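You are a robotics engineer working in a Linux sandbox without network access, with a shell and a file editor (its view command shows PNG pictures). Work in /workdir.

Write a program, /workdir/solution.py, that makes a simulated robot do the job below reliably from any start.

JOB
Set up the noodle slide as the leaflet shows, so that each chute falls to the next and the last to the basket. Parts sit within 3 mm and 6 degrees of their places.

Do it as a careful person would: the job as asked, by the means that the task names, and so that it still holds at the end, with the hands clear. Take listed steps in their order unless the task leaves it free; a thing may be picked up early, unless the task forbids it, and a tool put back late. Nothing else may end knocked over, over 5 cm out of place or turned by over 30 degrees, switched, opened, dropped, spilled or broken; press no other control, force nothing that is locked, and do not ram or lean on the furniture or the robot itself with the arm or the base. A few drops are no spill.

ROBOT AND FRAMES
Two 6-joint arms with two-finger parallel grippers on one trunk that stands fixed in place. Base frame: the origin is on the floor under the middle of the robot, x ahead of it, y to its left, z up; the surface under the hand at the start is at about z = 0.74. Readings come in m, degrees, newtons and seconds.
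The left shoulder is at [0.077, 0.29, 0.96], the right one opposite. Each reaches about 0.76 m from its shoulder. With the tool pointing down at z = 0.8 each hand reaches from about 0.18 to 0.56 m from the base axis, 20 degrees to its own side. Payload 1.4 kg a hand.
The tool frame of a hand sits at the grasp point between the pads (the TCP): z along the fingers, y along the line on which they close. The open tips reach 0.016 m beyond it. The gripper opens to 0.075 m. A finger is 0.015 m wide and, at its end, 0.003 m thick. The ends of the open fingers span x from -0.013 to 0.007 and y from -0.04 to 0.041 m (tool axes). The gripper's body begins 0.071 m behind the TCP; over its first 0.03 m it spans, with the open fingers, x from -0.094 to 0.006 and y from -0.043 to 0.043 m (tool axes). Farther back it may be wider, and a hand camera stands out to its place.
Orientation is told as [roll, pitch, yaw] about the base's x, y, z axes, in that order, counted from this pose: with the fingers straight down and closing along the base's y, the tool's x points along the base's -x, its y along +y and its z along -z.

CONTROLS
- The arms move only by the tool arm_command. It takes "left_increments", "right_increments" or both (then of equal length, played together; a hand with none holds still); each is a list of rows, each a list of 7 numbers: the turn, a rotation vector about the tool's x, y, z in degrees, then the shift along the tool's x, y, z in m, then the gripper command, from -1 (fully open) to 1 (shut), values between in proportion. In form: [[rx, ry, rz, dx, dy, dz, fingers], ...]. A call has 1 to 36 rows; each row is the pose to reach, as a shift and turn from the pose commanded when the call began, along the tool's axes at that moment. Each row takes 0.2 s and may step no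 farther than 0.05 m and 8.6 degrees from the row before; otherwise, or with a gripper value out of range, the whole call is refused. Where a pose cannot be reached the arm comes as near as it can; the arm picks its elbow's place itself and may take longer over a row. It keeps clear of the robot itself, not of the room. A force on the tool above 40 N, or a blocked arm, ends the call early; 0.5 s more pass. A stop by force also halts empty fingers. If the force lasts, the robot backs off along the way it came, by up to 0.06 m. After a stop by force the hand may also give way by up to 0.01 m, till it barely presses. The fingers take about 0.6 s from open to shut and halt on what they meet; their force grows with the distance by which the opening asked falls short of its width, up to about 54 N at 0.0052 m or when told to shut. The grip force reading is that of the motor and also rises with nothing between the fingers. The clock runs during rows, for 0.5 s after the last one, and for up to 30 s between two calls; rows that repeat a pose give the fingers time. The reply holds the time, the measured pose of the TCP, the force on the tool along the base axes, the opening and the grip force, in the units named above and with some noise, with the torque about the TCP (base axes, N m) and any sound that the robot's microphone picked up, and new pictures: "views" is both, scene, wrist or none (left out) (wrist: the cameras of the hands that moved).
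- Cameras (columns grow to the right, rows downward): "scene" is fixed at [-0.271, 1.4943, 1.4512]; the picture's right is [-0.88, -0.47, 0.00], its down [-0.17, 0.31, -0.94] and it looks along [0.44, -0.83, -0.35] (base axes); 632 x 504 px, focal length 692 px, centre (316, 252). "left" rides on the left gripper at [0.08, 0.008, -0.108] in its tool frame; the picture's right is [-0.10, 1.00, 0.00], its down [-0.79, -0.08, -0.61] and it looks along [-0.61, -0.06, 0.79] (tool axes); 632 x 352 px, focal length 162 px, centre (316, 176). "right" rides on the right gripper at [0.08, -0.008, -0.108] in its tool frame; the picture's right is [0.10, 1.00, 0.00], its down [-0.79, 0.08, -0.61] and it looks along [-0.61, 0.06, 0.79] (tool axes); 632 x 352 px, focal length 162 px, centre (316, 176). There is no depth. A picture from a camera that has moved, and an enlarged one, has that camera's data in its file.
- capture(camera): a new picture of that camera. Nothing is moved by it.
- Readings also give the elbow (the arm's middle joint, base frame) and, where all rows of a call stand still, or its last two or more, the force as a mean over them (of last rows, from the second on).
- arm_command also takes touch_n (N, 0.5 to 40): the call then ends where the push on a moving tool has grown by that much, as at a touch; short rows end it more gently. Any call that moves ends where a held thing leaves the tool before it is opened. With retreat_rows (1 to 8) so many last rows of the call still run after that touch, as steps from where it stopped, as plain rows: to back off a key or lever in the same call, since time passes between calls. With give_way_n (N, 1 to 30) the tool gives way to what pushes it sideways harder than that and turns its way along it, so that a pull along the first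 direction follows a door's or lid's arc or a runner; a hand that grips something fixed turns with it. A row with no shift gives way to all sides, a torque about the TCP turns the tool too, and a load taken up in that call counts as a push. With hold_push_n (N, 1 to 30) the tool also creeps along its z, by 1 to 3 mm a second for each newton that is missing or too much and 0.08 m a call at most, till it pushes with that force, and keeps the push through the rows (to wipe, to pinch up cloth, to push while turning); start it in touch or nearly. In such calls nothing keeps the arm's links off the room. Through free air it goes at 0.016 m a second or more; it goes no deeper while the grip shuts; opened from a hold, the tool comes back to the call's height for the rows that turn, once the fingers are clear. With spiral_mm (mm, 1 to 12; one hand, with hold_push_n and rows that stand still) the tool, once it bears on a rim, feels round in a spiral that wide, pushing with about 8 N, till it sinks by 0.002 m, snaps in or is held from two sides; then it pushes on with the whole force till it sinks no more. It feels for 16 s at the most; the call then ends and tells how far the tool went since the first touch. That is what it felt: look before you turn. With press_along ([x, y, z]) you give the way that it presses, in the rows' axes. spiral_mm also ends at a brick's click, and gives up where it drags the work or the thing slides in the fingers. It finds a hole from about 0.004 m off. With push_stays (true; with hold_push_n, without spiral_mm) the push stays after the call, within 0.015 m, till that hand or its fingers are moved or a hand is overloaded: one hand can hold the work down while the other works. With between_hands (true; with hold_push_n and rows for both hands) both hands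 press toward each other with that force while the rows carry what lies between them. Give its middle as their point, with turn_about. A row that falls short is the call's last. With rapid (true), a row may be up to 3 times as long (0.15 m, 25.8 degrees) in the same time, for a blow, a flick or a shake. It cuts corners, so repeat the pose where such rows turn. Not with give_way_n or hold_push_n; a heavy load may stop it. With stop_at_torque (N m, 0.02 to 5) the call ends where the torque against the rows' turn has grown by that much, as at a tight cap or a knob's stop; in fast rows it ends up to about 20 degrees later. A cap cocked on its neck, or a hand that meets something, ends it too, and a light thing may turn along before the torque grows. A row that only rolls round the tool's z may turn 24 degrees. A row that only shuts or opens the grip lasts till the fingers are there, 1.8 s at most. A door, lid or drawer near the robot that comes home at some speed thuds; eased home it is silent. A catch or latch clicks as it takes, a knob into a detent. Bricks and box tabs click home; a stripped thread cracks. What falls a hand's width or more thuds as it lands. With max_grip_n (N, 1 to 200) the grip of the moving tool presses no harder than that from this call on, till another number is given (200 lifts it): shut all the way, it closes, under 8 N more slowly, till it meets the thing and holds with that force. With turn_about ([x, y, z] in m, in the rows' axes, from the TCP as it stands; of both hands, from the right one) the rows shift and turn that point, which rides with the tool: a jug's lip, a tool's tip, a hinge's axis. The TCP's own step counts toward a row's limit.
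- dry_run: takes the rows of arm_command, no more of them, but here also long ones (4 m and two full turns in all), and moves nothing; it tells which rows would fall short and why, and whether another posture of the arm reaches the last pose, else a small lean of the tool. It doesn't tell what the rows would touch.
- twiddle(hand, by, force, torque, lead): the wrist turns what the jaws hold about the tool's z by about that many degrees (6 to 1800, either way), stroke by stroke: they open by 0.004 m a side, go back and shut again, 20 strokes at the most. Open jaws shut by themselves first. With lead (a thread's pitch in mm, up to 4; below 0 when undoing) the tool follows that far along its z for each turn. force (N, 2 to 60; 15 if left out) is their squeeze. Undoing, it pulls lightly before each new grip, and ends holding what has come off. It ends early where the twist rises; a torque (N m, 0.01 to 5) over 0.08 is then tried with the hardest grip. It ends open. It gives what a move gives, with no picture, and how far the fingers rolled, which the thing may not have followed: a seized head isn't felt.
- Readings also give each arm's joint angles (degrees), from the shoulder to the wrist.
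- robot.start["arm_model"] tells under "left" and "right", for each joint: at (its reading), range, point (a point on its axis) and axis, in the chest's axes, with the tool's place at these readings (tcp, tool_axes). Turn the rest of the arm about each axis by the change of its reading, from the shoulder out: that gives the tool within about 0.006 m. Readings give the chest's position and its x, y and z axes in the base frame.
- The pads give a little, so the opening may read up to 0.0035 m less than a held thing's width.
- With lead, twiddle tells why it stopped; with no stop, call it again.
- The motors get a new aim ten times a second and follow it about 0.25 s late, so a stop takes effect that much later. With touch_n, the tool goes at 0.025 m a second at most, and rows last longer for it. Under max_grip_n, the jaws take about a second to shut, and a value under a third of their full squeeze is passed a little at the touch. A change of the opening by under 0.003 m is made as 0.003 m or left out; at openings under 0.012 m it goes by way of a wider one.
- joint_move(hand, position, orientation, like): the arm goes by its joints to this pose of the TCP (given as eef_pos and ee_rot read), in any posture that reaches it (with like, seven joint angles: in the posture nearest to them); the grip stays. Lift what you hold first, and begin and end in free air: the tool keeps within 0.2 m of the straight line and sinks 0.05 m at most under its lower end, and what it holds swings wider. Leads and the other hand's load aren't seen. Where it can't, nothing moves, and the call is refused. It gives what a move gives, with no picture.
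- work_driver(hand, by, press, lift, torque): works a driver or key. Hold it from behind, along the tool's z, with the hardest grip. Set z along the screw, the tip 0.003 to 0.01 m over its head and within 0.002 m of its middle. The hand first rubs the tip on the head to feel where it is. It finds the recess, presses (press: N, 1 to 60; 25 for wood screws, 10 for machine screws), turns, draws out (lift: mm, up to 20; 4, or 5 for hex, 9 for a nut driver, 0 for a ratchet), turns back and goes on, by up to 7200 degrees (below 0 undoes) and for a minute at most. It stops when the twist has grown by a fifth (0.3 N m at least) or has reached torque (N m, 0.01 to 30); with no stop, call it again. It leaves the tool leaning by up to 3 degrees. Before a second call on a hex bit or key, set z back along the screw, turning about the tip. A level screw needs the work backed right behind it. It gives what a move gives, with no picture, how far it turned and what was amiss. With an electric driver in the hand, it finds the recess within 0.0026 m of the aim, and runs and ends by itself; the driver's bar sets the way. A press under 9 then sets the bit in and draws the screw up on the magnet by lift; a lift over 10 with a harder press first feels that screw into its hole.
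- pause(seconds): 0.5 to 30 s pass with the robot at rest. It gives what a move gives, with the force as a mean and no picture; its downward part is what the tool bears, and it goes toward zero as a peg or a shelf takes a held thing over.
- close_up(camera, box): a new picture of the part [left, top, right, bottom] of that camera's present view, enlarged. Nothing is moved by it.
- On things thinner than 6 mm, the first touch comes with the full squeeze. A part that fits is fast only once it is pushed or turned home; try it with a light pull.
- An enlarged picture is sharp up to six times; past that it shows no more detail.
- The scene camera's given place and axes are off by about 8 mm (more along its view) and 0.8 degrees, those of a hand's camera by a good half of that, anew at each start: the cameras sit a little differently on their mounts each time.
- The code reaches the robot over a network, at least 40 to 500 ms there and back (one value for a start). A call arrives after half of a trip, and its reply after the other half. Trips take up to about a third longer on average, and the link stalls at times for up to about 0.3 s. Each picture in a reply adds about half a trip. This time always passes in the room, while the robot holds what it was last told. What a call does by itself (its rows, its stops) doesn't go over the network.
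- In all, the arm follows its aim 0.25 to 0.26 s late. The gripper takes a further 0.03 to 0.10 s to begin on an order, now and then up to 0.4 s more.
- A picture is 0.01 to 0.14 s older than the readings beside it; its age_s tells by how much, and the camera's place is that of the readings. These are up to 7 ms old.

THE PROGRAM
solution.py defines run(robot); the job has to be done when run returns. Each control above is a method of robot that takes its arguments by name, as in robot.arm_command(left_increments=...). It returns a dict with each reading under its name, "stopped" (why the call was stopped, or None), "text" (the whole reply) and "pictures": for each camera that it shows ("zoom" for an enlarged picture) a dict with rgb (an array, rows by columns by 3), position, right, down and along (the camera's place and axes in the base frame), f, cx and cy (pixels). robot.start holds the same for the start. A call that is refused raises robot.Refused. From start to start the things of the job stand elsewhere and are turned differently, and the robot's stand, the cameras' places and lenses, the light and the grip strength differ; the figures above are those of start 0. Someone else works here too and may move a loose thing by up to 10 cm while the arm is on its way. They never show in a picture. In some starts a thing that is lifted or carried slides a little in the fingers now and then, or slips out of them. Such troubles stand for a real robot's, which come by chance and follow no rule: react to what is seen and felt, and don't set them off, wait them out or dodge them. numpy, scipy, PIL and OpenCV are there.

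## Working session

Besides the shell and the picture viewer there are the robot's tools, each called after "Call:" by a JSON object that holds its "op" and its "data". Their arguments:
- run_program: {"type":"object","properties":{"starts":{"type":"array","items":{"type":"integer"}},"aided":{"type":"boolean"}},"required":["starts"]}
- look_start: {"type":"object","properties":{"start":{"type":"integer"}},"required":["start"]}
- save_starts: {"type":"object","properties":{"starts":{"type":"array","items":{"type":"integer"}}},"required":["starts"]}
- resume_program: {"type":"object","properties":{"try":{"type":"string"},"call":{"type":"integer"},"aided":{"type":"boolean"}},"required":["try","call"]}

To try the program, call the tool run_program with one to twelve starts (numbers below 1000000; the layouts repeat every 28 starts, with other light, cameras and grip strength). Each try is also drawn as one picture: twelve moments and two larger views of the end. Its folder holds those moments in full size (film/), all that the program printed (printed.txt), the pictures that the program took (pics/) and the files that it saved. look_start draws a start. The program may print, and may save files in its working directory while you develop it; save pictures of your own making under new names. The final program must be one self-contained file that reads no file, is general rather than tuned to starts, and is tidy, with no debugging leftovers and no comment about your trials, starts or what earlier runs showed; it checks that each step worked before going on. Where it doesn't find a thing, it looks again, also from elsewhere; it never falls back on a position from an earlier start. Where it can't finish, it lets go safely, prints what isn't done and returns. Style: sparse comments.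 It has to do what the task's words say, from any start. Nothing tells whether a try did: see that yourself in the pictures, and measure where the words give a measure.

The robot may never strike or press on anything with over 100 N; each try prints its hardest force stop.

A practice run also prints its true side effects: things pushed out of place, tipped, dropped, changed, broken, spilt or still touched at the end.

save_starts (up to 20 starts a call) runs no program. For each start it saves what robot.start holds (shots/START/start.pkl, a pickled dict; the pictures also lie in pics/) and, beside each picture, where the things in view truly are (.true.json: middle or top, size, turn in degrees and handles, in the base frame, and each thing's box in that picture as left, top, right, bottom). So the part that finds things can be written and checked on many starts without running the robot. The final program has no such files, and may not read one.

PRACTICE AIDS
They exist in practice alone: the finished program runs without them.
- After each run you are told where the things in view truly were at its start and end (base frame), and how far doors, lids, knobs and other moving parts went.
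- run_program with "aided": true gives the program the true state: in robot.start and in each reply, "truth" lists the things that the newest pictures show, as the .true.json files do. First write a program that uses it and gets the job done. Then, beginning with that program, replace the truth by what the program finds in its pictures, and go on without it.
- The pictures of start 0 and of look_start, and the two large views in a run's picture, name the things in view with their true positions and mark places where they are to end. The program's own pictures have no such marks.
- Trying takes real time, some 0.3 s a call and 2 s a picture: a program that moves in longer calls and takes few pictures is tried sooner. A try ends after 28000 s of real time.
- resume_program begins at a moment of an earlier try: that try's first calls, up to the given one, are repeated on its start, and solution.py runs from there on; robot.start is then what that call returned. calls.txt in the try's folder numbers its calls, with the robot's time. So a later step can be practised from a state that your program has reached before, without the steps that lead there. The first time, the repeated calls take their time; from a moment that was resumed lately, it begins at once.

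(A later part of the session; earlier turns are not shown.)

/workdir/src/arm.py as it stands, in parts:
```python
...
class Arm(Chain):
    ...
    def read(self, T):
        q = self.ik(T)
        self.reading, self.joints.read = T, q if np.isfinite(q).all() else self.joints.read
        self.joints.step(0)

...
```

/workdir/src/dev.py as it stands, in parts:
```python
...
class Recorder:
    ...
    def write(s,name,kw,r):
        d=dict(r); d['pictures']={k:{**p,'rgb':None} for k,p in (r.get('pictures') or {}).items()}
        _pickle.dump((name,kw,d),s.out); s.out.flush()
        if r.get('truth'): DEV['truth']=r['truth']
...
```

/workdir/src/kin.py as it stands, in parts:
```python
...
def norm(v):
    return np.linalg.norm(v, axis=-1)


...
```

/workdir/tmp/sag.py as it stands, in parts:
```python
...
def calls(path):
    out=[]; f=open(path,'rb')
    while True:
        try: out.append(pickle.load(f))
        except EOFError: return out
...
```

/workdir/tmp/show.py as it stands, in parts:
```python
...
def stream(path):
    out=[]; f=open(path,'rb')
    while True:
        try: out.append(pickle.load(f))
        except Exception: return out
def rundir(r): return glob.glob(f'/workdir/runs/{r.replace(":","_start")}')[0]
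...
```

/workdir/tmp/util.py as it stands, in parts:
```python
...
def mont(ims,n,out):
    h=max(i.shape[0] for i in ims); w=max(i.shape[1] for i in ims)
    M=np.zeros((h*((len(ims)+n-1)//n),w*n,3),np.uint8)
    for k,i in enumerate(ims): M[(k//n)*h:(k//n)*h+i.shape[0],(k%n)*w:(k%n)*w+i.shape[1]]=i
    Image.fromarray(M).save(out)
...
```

View /workdir/tmp/a.png

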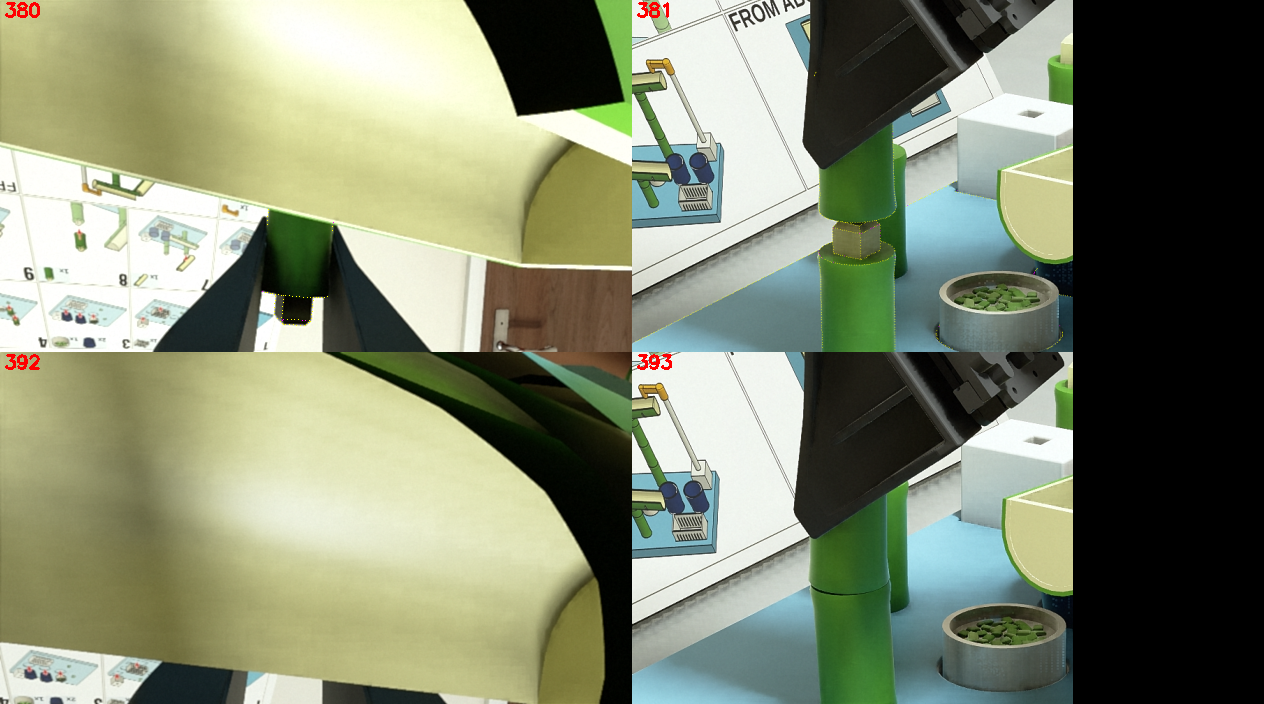

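```bash
cd /workdir; N=34 W=150 ./lg 024:2 640 720 'PICK|put|step|pressed|rocked|back|seated|leans|SETB|measured|stock|inspect'; echo; N=16 W=150 ./lg 024:6 1240 1292 'PICK|put|pressed|rocked|back|seated|leans|SETB|stock|snug|inspect|find spout'; echo;  N=14 W=150 ./lg 024:11 815 897 'PICK|put|pressed|rocked|back|seated\? spout|leans|SETB|GONE'
```

```text
646 put spout slot 0.05
650 measured 0.76/284 0.88/386 0.98/60 0.97/507 [0.2 0.1 0.2 0.5 0.2 1.1] 
654 measured 0.79/270 0.94/171 0.00/1 0.98/117 [0.2 0.1 0.2 0.4 0.2 0.9] 
657 step 10.5 [-0.1 -0. 9.3 0.1 0.1 0.3] [1.9 1.8 2.1]
658 step 7.5 [0.4 -0.6 6.6 0.1 0.1 0.2] [2.9 2.5 1.6]
659 step 4.5 [0. 0.1 3.8 0.1 0.1 0.3] [3.6 1.8 2.1]
660 step 1.5 [-0.3 -0.2 0.2 0. 0.1 0.3] [3.4 2. 2.3]
662 measured 0.81/262 0.98/147 0.00/1 0.96/112 [0.4 0.2 0.5 0.4 0.4 2.1] 
662 pressed [-0.1 -0. 1. 0.3 0.2 0.6] 1.04
663 rocked [-14.2 0.6 0.6 0.1 -4.4 0.4] [3.8 1.4 1.5]
664 back [3.3 0.3 3.4 0.1 -1.2 -0.5] [-3.4 -1.5 -2.5]
665 back [2.3 1.1 3.9 0.1 -1.1 -0.3] [1.2 1.2 -0.6]
666 back [-0.6 -1.3 2.1 -0.1 -0.8 -0.4] [3.5 2.3 1.8]
667 back [-0.7 -0.8 2.2 -0.1 -0.8 -0.4] [1.3 0.4 -0.4]
671 stock spout 0.89 338
671 seated? spout [0.1 0.3 0.9 3.8 3.7 0.2] 0.89 330 
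671 riser leans [0. -0. 0. -0.1 -2.7 -0.1]
671 SETBACK the spout is not seated
701 seated? pump [-0.4 -0. -0. -0.1 0.4 -0.5] 0.97 166 ERR(0 0 -0 y-1 t0/0)
701 seated? basket [-0.5 0.6 0.8 0.5 0.4 -0.1] 0.97 402 ERR(1 -1 1 y-0 t1/0)
701 seated? cup [0. -1.3 -0.3 -0.3 -1. 1.2] 0.89 347 ERR(-0 -0 -0 y1 t1/0)
701 seated? cup [-0.2 -1. 0.3 -0.5 -1.1 0.6] 0.88 382 ERR(-0 -0 0 y1 t1/0)
701 seated? dish [-0.6 0.9 0.7 0.3 0.8 -0.1] 0.89 218 ERR(0 -0 1 y-5 t1/0)
701 seated? post [-0.2 0.1 0.4 -0.2 -0.5 1.7] 0.78 202 ERR(0 -1 0 y2 t1/0)
701 seated? post [-0.6 -0. 0.6 -0.4 -0.1 0.8] 0.97 200 ERR(0 -1 1 y1 t0/0)
701 seated? post [-0.2 0.2 0.4 -0.4 -0.4 2.9] 0.89 280 ERR(0 -0 0 y2 t1/0)
701 seated? lowest chute [-0. 0.6 -0.3 2.1 0.3 -2.] 0.82 1254 ERR(0 -1 1 y-0 t2/0)
701 seated? post [0. -0.1 -0.2 -0.2 -0.3 -0.2] 0.89 214 ERR(0 -0 0 y1 t1/0)
701 seated? post [0.1 0.1 0.1 0.3 0.3 0.5] 0.93 303 ERR(0 -1 0 y2 t0/0)
701 seated? middle chute [-0.1 -0.1 -0.5 -0.3 0.7 -0.5] 0.87 686 ERR(1 -1 0 y0 t0/0)
701 seated? post [0.1 -0. -0.1 -0.1 -0.4 -1.8] 0.9 242 ERR(1 -1 0 y1 t1/0)
701 seated? highest chute [-0. -0.4 -0.2 -0.5 -0.4 -0.4] 0.76 860 ERR(0 -1 1 y0 t0/0)
701 seated? riser [0.3 0.1 0.7 -0. -3.2 -0.3] 0.85 576 ERR(-0 0 1 y-1 t3/3)
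701 stock spout 0.88 286

1252 pressed [6.4 16.7 7.3 -1.5 -2.2 3.1] 7.56
1253 rocked [-13.8 -0.8 8. -0.6 -4.6 0.9] [0.3 -0.1 1.2]
1254 back [-1.7 2.8 5.3 0.5 0. 0.3] [-4. -0.2 -2.3]
1255 back [0.8 1. 7. 0.1 0.1 0.5] [-6.5 -0.1 -2.5]
1256 back [0.3 -0.1 6.8 0.2 0.1 0.5] [-5.3 0.5 -2.1]
1260 snug/proud 0.12 0.14 [-0.1 0.4 11.7 -0.6 1.3 0.5]
1260 stock spout 0.08 396
1260 SETBACK the spout is not seated
1290 seated? pump [0.2 1.2 -0.3 0.3 -0.3 -0.4] 0.92 269 ERR(-0 0 -0 y-0 t0/0)
1290 seated? basket [1.9 0.3 0.9 0.7 -0.3 -0.] 0.99 401 ERR(-1 -1 1 y-0 t1/0)
1290 seated? cup [0.1 -0.7 -0.3 -0.9 -0.6 0.8] 0.92 479 ERR(-1 0 -0 y4 t1/0)
1290 seated? cup [0.6 -1.3 -0.3 -1. -0.1 -0.2] 0.93 519 ERR(-0 0 -0 y3 t1/0)
1290 seated? dish [0.5 1.5 0.7 0.5 0.5 -0.9] 0.9 203 ERR(-1 0 1 y3 t1/0)
1290 seated? post [0.2 0.2 0.6 -0.3 -0.1 0.3] 0.95 196 ERR(-0 0 1 y0 t0/0)
1290 seated? post [0. 0.1 0.5 -0.2 0.2 -0.6] 0.92 228 ERR(-0 0 1 y-1 t0/0)
1290 seated? post [0. 0.3 0.7 -0.4 -0.3 1.1] 0.95 250 ERR(-1 1 1 y1 t1/0)

824 pressed [-0.2 0.1 -0.2 0.2 0.4 -0.8] -0.11
825 rocked [-17.6 -3.7 -0.5 -1. -3.7 -0.2] [-3.1 0.9 -1.6]
826 back [-0.5 -4.1 3.9 -1.2 -0.5 0.1] [-6.2 -1.5 -1.5]
827 back [-0.7 0.3 -1.5 -0.4 -0.2 0.1] [5.5 0.9 1.4]
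831 seated? spout [-0.5 0.1 -0.2 -0.7 3.7 -0.2] 0.91 396 
831 riser leans [0. 0. -0. -0.1 0.1 -0.]
849 seated? spout [-0.2 -0.1 -0.2 0.4 1.4 -0.2] 0.77 65 
849 riser leans [0.6 0.5 0.7 -0.2 -1.4 0.2]
849 GONE spout 0.77 65
849 seated? spout [-1.5 -1.2 0.1 -0.3 1.3 0.2] 0.78 64 
849 riser leans [0.3 0.3 0.1 0.3 -1.8 0.3]
879 seated? spout [-0.1 0. -0.1 -1. 2.7 0.3] 0.8 71 
879 riser leans [0.2 0.3 0.1 -0.3 -0.8 0.3]
897 seated? spout [-0.1 0.1 -0.4 -1.1 2.6 0.3] 0.76 63 
```

```bash
cd /workdir; N=30 W=150 ./lg 024:6 1215 1253 'PICK|put|step|pressed|rocked|back|SETB|measured|gripped|in hand|BLOCK|width'; echo; N=22 W=150 ./lg 024:2 702 735 'PICK|put|pressed|SETB|measured|gripped|in hand|BLOCK|width|scene';  N=12 W=150 ./lg 024:2 795 945 'rocked|back|pressed'; cd tmp; python show.py 024:6 1241 1242 1251 1252 1259 1260
```

```text
1217 in hand [0.79 0.74 0.74] 3 0.96 [1.3 -0.3 -0.9 -0. -0.6 0.2]
1217 measured 0.88/345 0.79/306 0.00/1 0.98/107 [0.4 0.3 0.2 0.3 0.2 0.8] 
1221 in hand [0.79 0.73 0.73] 3 0.97 [0.2 -0.1 -0.4 -0.2 0. 0.2]
1221 measured 0.91/290 0.70/254 0.00/1 0.96/26 [0.3 0.2 0.1 0.3 0.2 0.7] 
1235 step 10.5 [0.8 -0.6 11.3 0.1 -0.1 0.] [5.1 -0.7 1.3]
1236 step 7.5 [3.8 0.9 11. 0.5 -1.1 0.3] [6.6 0.2 3.4]
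1238 in hand [0.79 0.74 0.74] 3 0.95 [0.1 -0.2 -0.4 -0.6 -0.1 0.1]
1238 measured 0.90/299 0.44/246 0.00/1 0.00/1 [0.4 0.3 0.2 0.4 0.4 1.2] 
1238 pressed [2. 2.7 10.9 0.4 -2.4 0.4] 11.09
1238 BLOCKED [-0.07 -0.3] [0. -0.]
1243 in hand [0.8 0.75 0.74] 3 0.95 [0.1 -0.2 -0.2 -0.4 0. 0.1]
1243 measured 0.87/288 0.74/270 0.00/1 0.96/25 [0.3 0.2 0.2 0.4 0.3 1.] 
1249 step 7.5 [2.2 -0. 11.2 -0. -1. 0.1] [2. -0.5 1.]
1250 step 4.5 [5.7 1.4 10.5 0.3 -2.1 0.4] [2.2 -0.5 2.4]
1252 in hand [0.79 0.74 0.74] 3 0.97 [0. -0.2 -0.2 -0.4 -0.2 0.]
1252 measured 0.92/297 0.38/246 0.00/1 0.00/1 [0.4 0.4 0.2 0.5 0.4 1.2] 
1252 measured 0.92/253 0.44/273 0.00/1 0.00/1 [0.4 0.4 0.3 0.4 0.4 1.1] 
1252 pressed [6.4 16.7 7.3 -1.5 -2.2 3.1] 7.56
1253 rocked [-13.8 -0.8 8. -0.6 -4.6 0.9] [0.3 -0.1 1.2]

706 width 20.7 22.0
707 gripped 0.59 [0.4 -1.5 -0.6 -0.7 0.7 0.4] [0.4 0.1 0.3 0.4 0.3 0.3]
708 put spout slot 0.13
712 in hand [0.54 0.48 0.48] 27 0.62 [0.1 -0.1 -0.3 0.1 -0. -0.]
712 measured 0.77/305 0.58/383 0.96/57 0.95/392 [0.2 0.1 0.2 0.4 0.2 1.2] 
718 in hand [0.48 0.43 0.43] 27 0.52 [0.1 -0.1 -0.2 0.1 0.1 -0.1]
718 measured 0.70/290 0.32/190 0.00/1 0.92/85 [0.2 0.1 0.2 0.4 0.2 1.] 
718 measured 0.69/291 0.31/192 0.00/1 0.93/87 [0.2 0.1 0.2 0.4 0.2 1.] 
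718 SETBACK the place of the spout is not where it was
722 scene 0.98 363 (492 14 740 y-170 t0)
722 put spout slot 0.14
726 in hand [0.54 0.49 0.49] 27 0.6 [-0. -0.1 -0.1 0. -0. -0.1]
726 measured 0.76/281 0.54/405 0.98/51 0.97/364 [0.2 0.1 0.2 0.4 0.2 1.] 
730 in hand [0.54 0.49 0.48] 27 0.64 [0.1 -0. -0.3 0.1 0.3 -0.1]
730 measured 0.74/296 0.32/190 0.00/1 0.92/90 [0.2 0.1 0.2 0.3 0.2 0.9] 
730 measured 0.73/297 0.32/193 0.00/1 0.85/91 [0.2 0.1 0.2 0.3 0.2 0.9] 
730 SETBACK the place of the spout is not where it was
731 put spout (446 -280 745 y0 t0) 0.33
733 in hand [0.55 0.5 0.5] 27 0.63 [-0.2 0.1 0.4 -0.1 0.1 0.]
803 pressed [0.7 0.6 -0.3 0.9 -1.1 0.3] -0.19
804 rocked [-13.2 0.2 -1.1 -0.2 -4.6 0.1] [4. 2.3 3.1]
805 back [1.8 -2. 1.2 -0.3 -0.8 -0.7] [-1.8 -1.4 -1.3]
806 back [0.6 -0.3 1.3 -0.4 -0.7 -0.4] [-0.4 -1.6 -1.3]
937 pressed [0.5 0.5 0. 0.4 -0.2 0.8] 0.09
938 rocked [-12.4 0.7 -1.1 0.2 -4.7 0.3] [2.2 2.6 2.7]
939 back [2.3 0.4 -0.3 0.2 -1.1 -0.7] [-4.2 -1.9 -1.9]
940 back [1.2 0.5 -0.8 0.1 -0.9 -0.5] [2.4 2.2 1.1]
941 back [0.4 0.1 -0.5 0.1 -0.9 -0.6] [3.5 2.3 1.2]
```

View /workdir/tmp/a.png

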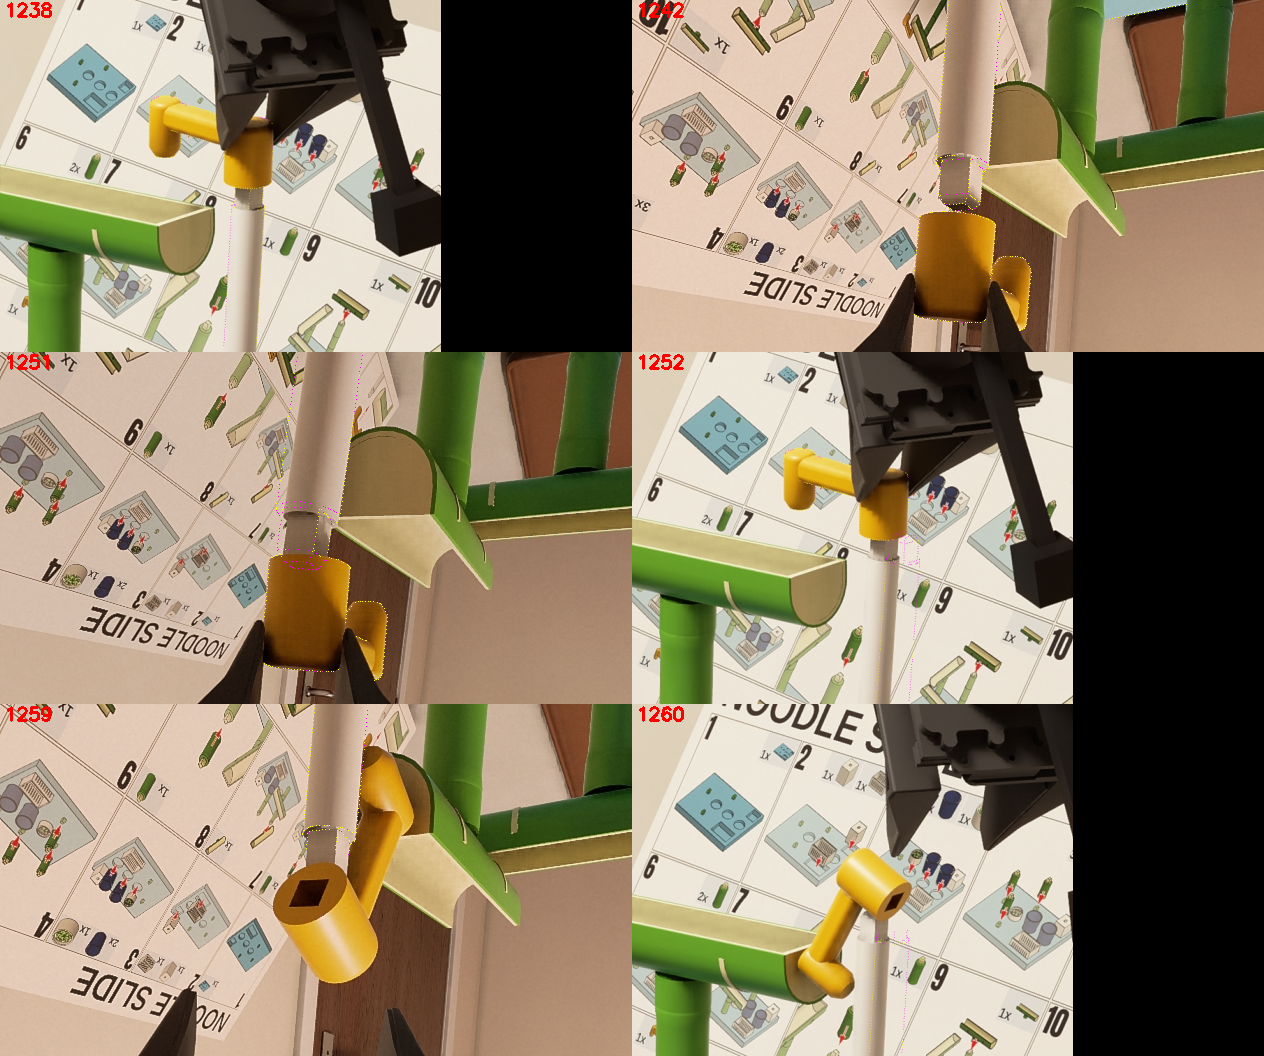

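```bash
cd /workdir
cat > solution.py <<'E'
import numpy as np
from scipy.spatial.transform import Rotation
def run(robot):
    log=open('log.txt','w'); S={'open':0.0}
    def P(R=np.eye(3),p=(0,0,0)): T=np.eye(4); T[:3,:3]=R; T[:3,3]=p; return T
    def things(T): return [t for v in (T.values() if isinstance(T,dict) else [T]) for t in (v['things'] if isinstance(v,dict) else v)]
    r0=robot.capture(camera='scene'); g={t['name']:t for t in things(r0['truth'])}; yaw=np.radians(g['noodle slide base']['yaw']); N=-np.array([np.cos(yaw),np.sin(yaw),0]); A=np.cross([0,0,1],N)
    r=robot.pause(seconds=0.5); side='right' if r['right_width']<0.03 else 'left'
    H=P(Rotation.from_euler('xyz',r[side+'_ee_rot'],degrees=True).as_matrix()@np.diag([-1,1,-1.]),r[side+'_eef_pos']); S['T']=H
    def lean():
        g={t['name']:t for t in things(S['r']['truth'])}; d=1000*(np.array(g['riser pipe']['centre'])-g['water pump']['centre']); h=1000*(np.array(S['r'][side+'_eef_pos'])-H[:3,3])
        S['l']=d@N,d@A
        return '%.0f,%.0f t%d[%.1f %.1f %.1f]'%(d@N,d@A,g['riser pipe']['tilt'],h@N,h@A,h[2])
    def to(T,n=5,rest=3):
        D=np.linalg.inv(S['T'])@T; d=np.r_[np.degrees(Rotation.from_matrix(D[:3,:3]).as_rotvec()),D[:3,3]]; S['T']=T
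        S['r']=robot.arm_command(**{side+'_increments':[[*(d*min(1,(k+1)/n)).tolist(),1-2*S['open']/0.075] for k in range(n+rest)]})
    def tilted(a,b=0,dz=0):
        c=H[:3,3]-(0,0,0.205); R=Rotation.from_rotvec(np.radians(a*A-b*N)).as_matrix(); return P(R,c-R@c+(0,0,dz/1000))@H
    def say(*a): print(*a,file=log,flush=True)
    to(H,1); say('begin',side,lean(),'closing.N %.2f'%(H[:3,1]@N))
    for back,ends,dz in [(4.5,[-1.5],-3),(4.5,[-1],-3),(4.5,[0],-3),(4.5,[-1],0),(5.5,[-1],0),(5.5,[-1.5],-3),(6.5,[-1.5],-3),(4.5,[-2],-3),(5.5,[-2,-1],-3),(4.5,[-1],-6),(5.5,[-1],-6),(0,[0],-3),(5.5,[-1],3)]:
        to(tilted(-back,0,dz),8); out=[lean()]
        for e in ends: to(tilted(e,0,dz),8); out.append(lean())
        S['open']=0.0235; to(S['T'],1); out.append('| '+lean()); S['open']=0.038; to(S['T'],1); robot.pause(seconds=10); to(S['T'],1); out.append(lean())
        say(back,ends,dz,*out)
        l=S['l']; to(tilted(l[0]*0.56,l[1]*0.56))
        for _ in range(2):
            h=np.array(S['r'][side+'_eef_pos'])-tilted(l[0]*0.56,l[1]*0.56)[:3,3]; to(P(p=-0.7*h)@S['T'],2)
        S['open']=0; to(S['T'],1,5); w=S['r'][side+'_width']; to(H); say('      regrip',w,lean())
E
```

```text
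(no output)
```

Call:
{"op": "resume_program", "data": {"try": "024_start2", "call": 662, "aided": true}}

```text
start 2: the program ran to its end; ended at 1917 s after 147 calls; force stops 0; side effects: slide spout is still touched; picture: runs/025_start2/film.png
truly, at the start (base frame, m): noodle slide base middle [0.494, 0.001, 0.757], turned -172.0 degrees; post piece middle [0.439, -0.23, 0.776], turned -90.0 degrees; bamboo chute middle [0.443, 0.256, 0.77], turned -90.0 degrees; post piece middle [0.508, -0.405, 0.776], turned -175.0 degrees; post piece middle [0.439, -0.29, 0.776], turned -90.0 degrees; bamboo chute middle [0.517, 0.256, 0.77], turned -90.0 degrees; post piece middle [0.614, -0.353, 0.776], turned -91.0 degrees; post piece middle [0.439, -0.35, 0.776], turned -90.0 degrees; post piece middle [0.503, -0.35, 0.776], turned -90.0 degrees; bamboo chute middle [0.591, 0.256, 0.77], turned -90.0 degrees; dipping cup middle [0.445, -0.42, 0.77], turned -90.0 degrees; dipping cup middle [0.507, -0.482, 0.77], turned -90.0 degrees; noodle basket middle [0.532, 0.423, 0.764], turned -90.0 degrees; spring onion dish middle [0.447, 0.423, 0.757], turned -90.0 degrees; water pump middle [0.554, -0.243, 0.77], turned 93.0 degrees; riser pipe middle [0.592, -0.425, 0.848], turned -90.0 degrees
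truly, at the end (base frame, m): noodle slide base middle [0.494, 0.001, 0.757], turned -172.0 degrees; post piece middle [0.519, 0.076, 0.793], turned 8.0 degrees; bamboo chute middle [0.506, -0.083, 0.937], turned 9.0 degrees; post piece middle [0.506, -0.083, 0.843], turned -171.0 degrees; post piece middle [0.592, -0.01, 0.793], turned 8.0 degrees; bamboo chute middle [0.52, 0.076, 0.837], turned -172.0 degrees; post piece middle [0.506, -0.083, 0.893], turned -81.0 degrees; post piece middle [0.506, -0.083, 0.793], turned -81.0 degrees; post piece middle [0.592, -0.011, 0.843], turned -82.0 degrees; bamboo chute middle [0.592, -0.011, 0.887], turned 98.0 degrees; dipping cup middle [0.454, -0.011, 0.779], turned -67.0 degrees; dipping cup middle [0.385, -0.021, 0.779], turned -67.0 degrees; noodle basket middle [0.395, 0.058, 0.765], turned -172.0 degrees; spring onion dish middle [0.523, -0.003, 0.766], turned -122.0 degrees; water pump middle [0.387, -0.1, 0.771], turned -170.0 degrees; riser pipe middle [0.388, -0.1, 0.886], turned 11.0 degrees
```

```bash
cd /workdir; cat runs/025_start2/log.txt
```

```text
begin right 0,0 t0[0.0 0.0 0.0] closing.N -0.26
4.5 [-1.5] -3 -6,-0 t4[-14.4 1.0 -2.1] -1,0 t1[-2.7 0.6 -1.1] | 2,1 t1[-2.8 0.6 -0.9] 2,1 t1[-2.8 0.6 -1.0]
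      regrip 0.0207 0,0 t0[-0.5 0.4 0.8]
4.5 [-1] -3 -5,-0 t3[-14.1 0.6 -2.3] 0,0 t0[-1.8 -0.0 -1.4] | 2,1 t1[-0.7 -0.0 -1.4] 2,1 t1[-0.9 0.5 -0.7]
      regrip 0.0207 0,0 t0[0.0 0.8 -0.4]
4.5 [0] -3 -6,-0 t4[-14.5 1.3 -2.5] 1,1 t1[2.8 0.4 -0.9] | 2,1 t1[2.9 0.3 -0.9] 2,1 t1[3.8 0.2 -0.5]
      regrip 0.0207 0,0 t0[0.7 0.1 -0.3]
4.5 [-1] 0 -7,-0 t4[-15.4 0.4 -0.8] -1,1 t0[-1.6 1.0 2.4] | 0,1 t1[-1.5 1.3 2.3] 1,-0 t1[-0.9 1.5 2.4]
      regrip 0.0207 1,-0 t1[1.2 0.3 0.7]
5.5 [-1] 0 -8,0 t5[-19.5 0.9 -1.8] 0,1 t0[-0.5 1.1 1.8] | 0,0 t0[-0.4 0.9 2.0] 0,0 t0[-0.4 0.8 1.9]
      regrip 0.0207 1,1 t1[1.9 1.3 2.2]
5.5 [-1.5] -3 -7,1 t4[-16.4 1.6 -2.1] -1,1 t1[-3.0 0.4 -1.1] | 3,2 t2[-2.7 0.3 -0.7] 4,1 t3[-2.7 -0.1 -1.0]
      regrip 0.0207 1,-0 t1[1.5 -0.0 0.3]
6.5 [-1.5] -3 -7,1 t4[-19.2 1.8 -2.4] -1,1 t1[-2.9 1.0 -1.0] | 1,1 t1[-2.7 0.9 -1.2] 1,-0 t1[-1.9 0.6 -1.2]
      regrip 0.0207 1,-0 t1[0.9 -0.1 0.5]
4.5 [-2] -3 -6,-0 t3[-13.9 0.0 -1.5] -2,1 t1[-4.4 1.8 0.2] | 2,2 t2[-4.2 1.9 0.1] 2,2 t2[-4.1 2.2 0.3]
      regrip 0.0207 1,-0 t1[0.5 -0.9 -0.3]
5.5 [-2, -1] -3 -6,1 t4[-16.8 1.1 -3.4] -1,1 t1[-4.5 0.7 -1.2] 0,1 t1[-0.7 0.5 0.2] | 2,1 t1[-0.4 0.6 0.2] 2,1 t2[-0.2 0.7 0.7]
      regrip 0.0207 0,0 t0[0.2 -0.1 1.4]
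4.5 [-1] -6 -4,2 t2[-10.0 3.5 -2.3] 1,1 t1[0.7 1.6 -1.9] | 2,1 t1[-0.6 0.7 -2.9] 2,1 t2[-1.0 0.8 -3.6]
      regrip 0.0207 1,1 t1[1.0 0.4 0.4]
5.5 [-1] -6 -6,1 t4[-16.6 1.7 -4.7] 0,1 t1[-1.0 1.0 -3.9] | 2,1 t1[-0.8 0.9 -3.9] 2,1 t1[-0.7 1.6 -3.5]
      regrip 0.0207 0,0 t0[0.1 -0.1 0.0]
0 [0] -3 1,-0 t1[1.6 -0.4 -1.3] 1,-0 t1[1.5 -0.4 -1.2] | 1,-0 t1[0.3 -0.6 -1.9] 1,-0 t1[0.1 -0.5 -1.8]
      regrip 0.0207 1,1 t1[1.6 1.0 0.9]
5.5 [-1] 3 -8,-1 t5[-20.2 -0.3 1.3] 0,0 t0[-1.3 0.4 5.5] | 2,1 t1[-1.4 0.9 5.4] 2,1 t2[-0.7 0.9 5.6]
      regrip 0.0207 1,-0 t1[-0.4 0.2 -1.6]
```

```bash
cd /workdir; python - <<'E'
s=open('solution.py').read()
i=s.index("    def tilted(")
s=s[:i]+'''    def tilted(a,b=0,dz=0,nose=0):
        c=H[:3,3]-(0,0,0.205); R=Rotation.from_rotvec(np.radians(a*A-b*N)).as_matrix(); c2=H[:3,3]-(0,0,0.02); R2=Rotation.from_rotvec(np.radians(nose*A)).as_matrix()
        return P(R,c-R@c+(0,0,dz/1000))@P(R2,c2-R2@c2)@H
    def say(*a): print(*a,file=log,flush=True)
    def servo(T,n,tol=0.0007,gain=0.6):
        for _ in range(n):
            h=np.array(S['r'][side+'_eef_pos'])-T[:3,3]
            if np.linalg.norm(h)<tol: break
            to(P(p=-gain*h)@S['T'],2,2)
    def toward(T,n=8):
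        b=S['T'][:3,3]-S['g'][:3,3]; S['g']=T; to(P(p=b*0.5)@T,n)
    to(H,1); S['g']=H; say('begin',side,lean())
    for back,end,nose,dz in [(6,0,0,0),(6,0,3,0),(6,0.3,3,0),(6,0.3,0,0),(6,-0.3,3,0),(7,0,3,0),(7,0,0,0),(6,0,3,-1),(6,0,3,1),(6,0,0,1)]*2:
        toward(tilted(-back,0,dz+0.5)); servo(tilted(-back,0,dz+0.5),1); out=[lean()]
        toward(tilted(-1.5,0,dz,nose)); servo(S['g'],1)
        toward(tilted(end-0.5,0,dz,nose),4); servo(S['g'],1)
        toward(tilted(end,0,dz,nose),3); servo(S['g'],4); out.append(lean())
        S['open']=0.04; to(S['T'],1); robot.pause(seconds=5); to(S['T'],1); out.append('| '+lean())
        l=S['l']; toward(tilted(l[0]*0.56,l[1]*0.56,0,3.7)); servo(S['g'],3)
        S['open']=0; to(S['T'],1,5); w=S['r'][side+'_width']; toward(tilted(2.5,0,0,3.7)); a=lean(); toward(tilted(0,0,0,0)); servo(S['g'],2)
        say(back,end,nose,dz,*out,'  regrip',w,a[:8],lean()[:8])
'''
open('solution.py','w').write(s)
E
```

```text
(no output)
```

Call:
{"op": "resume_program", "data": {"try": "024_start2", "call": 662, "aided": true}}

```text
start 2: the program ran to its end; ended at 2424 s after 417 calls; force stops 0; side effects: slide spout is still touched; picture: runs/026_start2/film.png
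truly, at the start (base frame, m): noodle slide base middle [0.494, 0.001, 0.757], turned -172.0 degrees; post piece middle [0.439, -0.23, 0.776], turned -90.0 degrees; bamboo chute middle [0.443, 0.256, 0.77], turned -90.0 degrees; post piece middle [0.508, -0.405, 0.776], turned -175.0 degrees; post piece middle [0.439, -0.29, 0.776], turned -90.0 degrees; bamboo chute middle [0.517, 0.256, 0.77], turned -90.0 degrees; post piece middle [0.614, -0.353, 0.776], turned -91.0 degrees; post piece middle [0.439, -0.35, 0.776], turned -90.0 degrees; post piece middle [0.503, -0.35, 0.776], turned -90.0 degrees; bamboo chute middle [0.591, 0.256, 0.77], turned -90.0 degrees; dipping cup middle [0.445, -0.42, 0.77], turned -90.0 degrees; dipping cup middle [0.507, -0.482, 0.77], turned -90.0 degrees; noodle basket middle [0.532, 0.423, 0.764], turned -90.0 degrees; spring onion dish middle [0.447, 0.423, 0.757], turned -90.0 degrees; water pump middle [0.554, -0.243, 0.77], turned 93.0 degrees; riser pipe middle [0.592, -0.425, 0.848], turned -90.0 degrees
truly, at the end (base frame, m): noodle slide base middle [0.494, 0.001, 0.757], turned -172.0 degrees; post piece middle [0.519, 0.076, 0.793], turned 8.0 degrees; bamboo chute middle [0.506, -0.083, 0.937], turned 9.0 degrees; post piece middle [0.506, -0.083, 0.843], turned -171.0 degrees; post piece middle [0.592, -0.01, 0.793], turned 8.0 degrees; bamboo chute middle [0.52, 0.076, 0.837], turned -172.0 degrees; post piece middle [0.506, -0.083, 0.893], turned -81.0 degrees; post piece middle [0.506, -0.083, 0.793], turned -81.0 degrees; post piece middle [0.592, -0.011, 0.843], turned -82.0 degrees; bamboo chute middle [0.592, -0.011, 0.887], turned 98.0 degrees; dipping cup middle [0.454, -0.011, 0.779], turned -67.0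 degrees; dipping cup middle [0.385, -0.021, 0.779], turned -67.0 degrees; noodle basket middle [0.395, 0.058, 0.765], turned -172.0 degrees; spring onion dish middle [0.523, -0.003, 0.766], turned -122.0 degrees; water pump middle [0.387, -0.1, 0.771], turned -172.0 degrees; riser pipe middle [0.387, -0.1, 0.886], turned 8.0 degrees
```

```bash
cd /workdir; cat runs/026_start2/log.txt
```

```text
begin right 0,0 t0[0.0 0.0 0.0]
6 0 0 0 -9,-1 t6[-22.0 0.4 -0.4] 0,0 t0[-0.1 0.1 0.2] | 1,-0 t1[0.5 1.3 1.7]   regrip 0.0207 5,0 t3[1 0,0 t0[0
6 0 3 0 -9,-1 t5[-21.7 0.0 0.0] 0,0 t0[0.8 -0.0 -0.2] | 5,0 t3[1.0 -0.6 -0.2]   regrip 0.0207 5,0 t3[1 0,0 t0[-
6 0.3 3 0 -9,-1 t5[-21.5 0.1 -1.5] 1,-0 t1[2.6 -0.4 0.0] | 5,0 t3[2.6 -0.4 -0.1]   regrip 0.0207 5,0 t3[1 0,0 t0[0
6 0.3 0 0 -10,-1 t6[-21.4 0.7 -0.5] 0,0 t0[1.3 -0.3 -0.4] | 2,-0 t1[1.0 0.6 -0.1]   regrip 0.0207 5,0 t3[1 0,0 t0[-
6 -0.3 3 0 -8,0 t5[-20.3 -0.4 -0.5] 0,0 t0[-0.5 -0.2 -0.4] | 1,-0 t1[-0.5 -0.4 -0.1]   regrip 0.0207 5,0 t3[1 0,0 t0[-
7 0 3 0 -11,-0 t6[-25.2 -0.5 -1.0] 1,-0 t0[1.2 -0.6 0.1] | 5,0 t3[0.8 -0.1 0.4]   regrip 0.0207 5,0 t3[1 0,0 t0[-
7 0 0 0 -11,-0 t6[-25.6 0.2 -0.8] 0,0 t0[0.0 0.2 -0.6] | 2,-0 t1[0.2 0.1 -0.8]   regrip 0.0207 5,0 t3[1 1,-0 t0[
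6 0 3 -1 -9,0 t5[-21.1 -0.1 -1.9] 1,-0 t1[1.6 0.1 -1.2] | 2,-0 t1[2.1 -0.1 -1.1]   regrip 0.0207 5,0 t3[1 0,0 t0[-
6 0 3 1 -9,-1 t6[-21.7 0.3 0.9] 0,0 t0[1.5 -0.4 0.6] | 1,-0 t0[0.4 -0.7 0.7]   regrip 0.0207 4,0 t2[1 -1,0 t1[
6 0 0 1 -10,-1 t6[-21.8 -0.4 -0.1] 0,0 t0[0.4 0.5 0.8] | 5,0 t3[1.0 1.3 1.7]   regrip 0.0207 4,0 t3[9 0,0 t0[-
6 0 0 0 -8,-1 t5[-20.6 -0.1 -0.6] 0,0 t0[-0.5 -0.0 -1.3] | 5,0 t3[1.3 0.1 1.1]   regrip 0.0207 5,0 t3[1 0,0 t0[-
6 0 3 0 -8,-1 t5[-21.3 0.1 -1.1] 1,-0 t1[1.3 -0.1 0.6] | 1,-0 t0[1.1 0.9 0.7]   regrip 0.0207 4,0 t3[1 -1,0 t0[
6 0.3 3 0 -9,-1 t5[-20.6 0.5 -0.7] 0,0 t0[1.8 0.6 0.5] | 0,0 t0[2.4 0.6 1.5]   regrip 0.0207 5,1 t3[1 0,0 t0[-
6 0.3 0 0 -8,0 t5[-20.8 0.4 -1.4] 1,-0 t1[0.9 0.4 -0.9] | 5,0 t3[0.5 1.0 -0.3]   regrip 0.0207 5,0 t3[1 0,0 t0[-
6 -0.3 3 0 -9,-1 t5[-21.4 -0.3 -1.1] 0,0 t0[0.1 -0.5 -1.3] | 1,-0 t1[0.4 -1.1 -1.0]   regrip 0.0207 4,0 t3[1 0,0 t0[-
7 0 3 0 -11,-0 t6[-24.9 0.6 -1.7] 0,0 t0[1.3 0.0 -0.6] | 1,-0 t1[0.7 0.3 -0.5]   regrip 0.0207 5,1 t3[1 0,0 t0[-
7 0 0 0 -10,-1 t6[-24.5 -0.2 -1.8] 1,-0 t0[-0.0 -0.2 -0.2] | 2,1 t1[1.0 0.4 1.8]   regrip 0.0207 5,0 t3[1 0,0 t0[-
6 0 3 -1 -9,0 t5[-21.0 0.3 -2.0] 1,-0 t1[1.9 -0.6 -1.4] | 1,-0 t1[1.9 -0.8 -1.0]   regrip 0.0207 5,1 t3[1 0,0 t0[0
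6 0 3 1 -10,0 t5[-21.7 0.6 -0.1] 0,0 t0[0.5 -0.4 -0.1] | 0,0 t0[0.6 -0.3 -0.3]   regrip 0.0207 5,1 t3[1 0,0 t0[-
6 0 0 1 -9,0 t5[-21.3 0.4 0.0] 0,0 t0[0.3 0.3 1.3] | 1,-0 t0[0.5 0.9 1.4]   regrip 0.0207 5,0 t3[1 0,0 t0[1
```

```bash
cd /workdir; N=36 W=110 ./lg 024:6 832 870 'rehe|creep|step'; N=5 W=110 ./lg 024:6 776 783; cd tmp; python - <<'E'
from show import *
c=stream(rundir('024:6')+'/calls.pkl')
for n in 781,850,851,1140: print(n,c[n][2].get('left_joint angles'),c[n][2].get('right_joint angles'))
E
```

```text
833 rehearse 16.5 [-0.5 0.5 17.3 0.5 0.3 -0.3] False [8.8 2.7 0.1]
834 rehearse 16.5 [-1.3 1.6 17.8 0.5 0.2 -0.3] False [8.4 1.8 0.7]
835 rehearse 16.5 [-1.6 0.6 16.5 0.5 0.4 -0.3] False [7.7 2.4 1.5]
836 rehearse 16.5 [-0.9 1.7 16.6 0.3 0.5 -0.3] False [8.4 2.1 1.1]
837 rehearse 16.5 [-1.6 1.2 17. 0.1 0.2 -0.3] False [8. 2.4 -0.1]
838 rehearse 16.5 [-0.5 0.2 17.3 -0. 0.1 0.1] True [7.3 3.5 1.9]
839 creep 13.5 [0.1 0.1 14.8 0.1 -0.1 0.] [7.9 2.4 1.2]
840 creep 10.5 [3.1 1.3 14.2 0.3 -0.9 -0.] [7. 2.8 3.]
841 rehearse 16.5 [-0.4 0.5 16.3 0. 0. 0.1] True [7.7 2.5 1.]
842 creep 13.5 [0.8 -0.1 14.8 0.1 -0.2 0.] [7. 2. 1.5]
843 creep 10.5 [3. 0.9 14.1 0.3 -0.8 0.] [6.3 2.7 3.]
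844 rehearse 16.5 [-0.4 -0.6 15.6 0. 0.1 -0.] True [8.6 2.7 1.2]
845 creep 13.5 [1.1 -0.8 14.3 0.1 -0.3 -0.1] [6.3 2.3 3.1]
846 rehearse 16.5 [0.9 -0.8 17.1 0. 0.1 -0.] False [9.3 3.1 1.5]
847 rehearse 16.5 [0.4 -0.3 16.1 0.1 0.1 0.] True [7.2 2.8 1.3]
848 creep 13.5 [1.3 -0.6 15.8 0.1 -0.3 -0.] [-2.5 -0.1 -1.9]
849 rehearse 16.5 [0.8 -0.3 16.5 0.1 -0.1 -0.] True [8.5 1.8 1.7]
850 creep 13.5 [1. -0.2 15. 0.1 -0.2 0.] [-4.1 -1. -1.4]
851 creep 10.5 [3.7 1.1 14.2 0.4 -1.1 -0.] [6.5 1.9 3.3]
852 rehearse 16.5 [0.5 0.3 17.2 0. -0.2 0.] True [8.1 2.9 0.9]
853 creep 13.5 [1. 0.2 14.7 0.2 -0.4 0.] [7.5 1.9 2.1]
854 creep 10.5 [2.6 1. 14.5 0.3 -0.8 0.] [7. 2.2 3.1]
855 rehearse 16.5 [0.1 0.1 15.9 0. -0.2 0.] True [7.5 2.5 0.6]
856 creep 13.5 [0.5 0.6 14.7 0.1 -0.2 0.2] [5.7 1.8 1.4]
857 creep 10.5 [4.1 1.3 14.2 0.5 -1.2 -0.] [7. 2.1 4.3]
858 rehearse 16.5 [1.2 1.2 16.1 0. -0.2 0.1] False [8.6 1.9 1.3]
859 rehearse 16.5 [-0.8 -0.2 17.2 -0.1 0.1 0.1] True [7.9 3.1 2.1]
860 creep 13.5 [0.5 0.3 14.8 0. -0.1 0.1] [8.6 2.4 2.6]
861 creep 10.5 [2.6 1.2 14.4 0.2 -0.6 0.1] [5.5 1.7 2.6]
862 rehearse 16.5 [-0.3 -1. 16.4 -0.1 0.1 -0.] True [7.6 2.8 1.3]
863 creep 13.5 [0.7 0.1 14.9 0. -0.1 0.1] [7.8 3.2 2.]
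864 creep 10.5 [2.7 1.2 14.2 0.2 -0.6 0.1] [6.6 3. 3.2]
865 rehearse 16.5 [-0. -0.6 16.4 -0. 0.1 0.1] True [6.8 2. 1.3]
866 creep 13.5 [0.9 -0.6 14.8 -0. -0. -0.1] [6.9 1.9 2.6]
867 creep 10.5 [2.6 1. 14.1 0.3 -0.8 0.] [6.9 1.9 3.]
868 rehearse 16.5 [-0.7 0.2 17.4 -0. 0. 0.1] True [8.8 3.9 0.6]
776 rehearse 16.5 [-1.9 0.7 13.9 0.2 0.4 0.] False [0.5 0.1 -1.5]
777 rehearse 16.5 [-0.1 0.5 14.5 0.1 0.4 -0.] True [6.5 -3.6 0.2]
778 creep 13.5 [0.1 -0.3 13.5 -0.2 0. -0.2] [0.4 0.1 -2.3]
779 step 10.5 [2.1 -1.1 13.2 -0.5 -0.6 -0.1] [7.1 -3.2 2.1]
780 step 7.5 [3.5 -2.6 13. -0.9 -1.1 -0.2] [5.9 -3.4 4.]
781 None None
850 [-24.5, -36.2, 0.0, 115.4, 22.9, 90.5, -0.6] [20.3, 51.5, 0.0, 38.9, 60.5, 58.6, -67.9]
851 [-24.5, -36.2, 0.0, 115.4, 22.9, 90.5, -0.6] [20.3, 50.8, 0.0, 40.7, 58.4, 58.6, -67.8]
1140 None None
```

```bash
cd /workdir; N=20 W=130 ./lg 024:8 68 206 'BLOCK|measured|put' ; N=5 W=150 ./lg 024:11 155 162;  N=5 W=150 ./lg 024:9 145 151; cd tmp; python show.py 024:11 160 162 > /dev/null; cp a.png b.png; python show.py 024:8 75 76; python - <<'E'
from util import *
mont([np.array(Image.open(f)) for f in ('b.png','a.png')],1,'a.png')
E
```

```text
68 put pump slot 0.16
72 measured 0.85/466 0.98/797 [0.1 0.2 0.1 0.1 0.1 0.2] ERR(1 0 1 y-0 t1/1)
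77 measured 0.87/428 0.96/563 [0.1 0.1 0.1 0.1 0.1 0.1] ERR(1 0 1 y0 t0/0)
89 measured 0.88/410 0.95/574 [0.1 0.1 0.1 0.1 0.1 0.1] ERR(1 -0 1 y0 t1/1)
89 BLOCKED [0.21 -0.27] [-0.13 -0.09]
93 measured 0.88/424 0.96/572 [0.1 0.1 0.1 0.1 0.1 0.1] ERR(1 0 1 y-0 t0/0)
98 measured 0.88/419 0.96/580 [0.1 0.1 0.1 0.1 0.1 0.1] ERR(1 1 1 y-0 t1/1)
98 BLOCKED [-0.58 0.1] [0.05 -0.06]
106 measured 0.87/421 0.95/567 [0.1 0.1 0.1 0.1 0.1 0.1] ERR(1 1 1 y-0 t0/0)
118 measured 0.87/421 0.95/583 [0.1 0.1 0.1 0.1 0.1 0.1] ERR(1 1 1 y-0 t1/1)
118 BLOCKED [0.66 1.07] [0.06 -0.07]
122 measured 0.89/420 0.96/576 [0.1 0.1 0.1 0.1 0.1 0.1] ERR(1 0 1 y-0 t0/0)
146 measured 0.88/414 0.94/544 [0.1 0.1 0.1 0.1 0.1 0.1] ERR(1 0 1 y-0 t1/1)
146 BLOCKED [-0.16 -0.93] [0.07 -0.09]
156 measured 0.88/422 0.96/562 [0.1 0.1 0.1 0.1 0.1 0.1] ERR(1 0 1 y0 t1/1)
178 measured 0.88/422 0.93/561 [0.1 0.1 0.1 0.1 0.1 0.1] ERR(1 0 1 y-0 t1/1)
178 BLOCKED [2.06 -0.16] [0.26 -0.12]
184 measured 0.89/428 0.96/582 [0.1 0.1 0.1 0.1 0.1 0.1] ERR(1 1 1 y-1 t1/0)
205 measured 0.92/415 0.96/590 [0.1 0.1 0.1 0.1 0.1 0.1] ERR(1 0 1 y-1 t1/1)
205 BLOCKED [-0.5 1.6] [0.14 -0.03]
157 snug/proud 0.76 0.76 [-0.8 -0.4 0.2 -0.1 -0.1 -0.1]
157 stock basket 0.91 419
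157 seated? basket [-0.8 -0.5 0.1 -0.1 -0.1 -0.1] 0.93 418 ERR(1 -0 0 y-0 t0/0)
157 aim 2 cup right 0.1 (445 -379 743 y10 t1) lean 22.06 53.0 False
157 go right 2 0.02 (425 -375 880 y90 t180)
145 snug/proud 0.82 0.82 [1. 0.1 0.4 -0.1 -0.1 0.]
145 stock basket 1.0 449
145 seated? basket [1. 0. 0.4 -0.1 -0.1 0.] 1.0 451 ERR(-1 -1 0 y0 t0/0)
145 aim 2 cup right 0.25 (506 -322 743 y11 t1) lean 29.7 53.0 False
145 go left 2 0.02 (350 435 1173 y25 t105)
```

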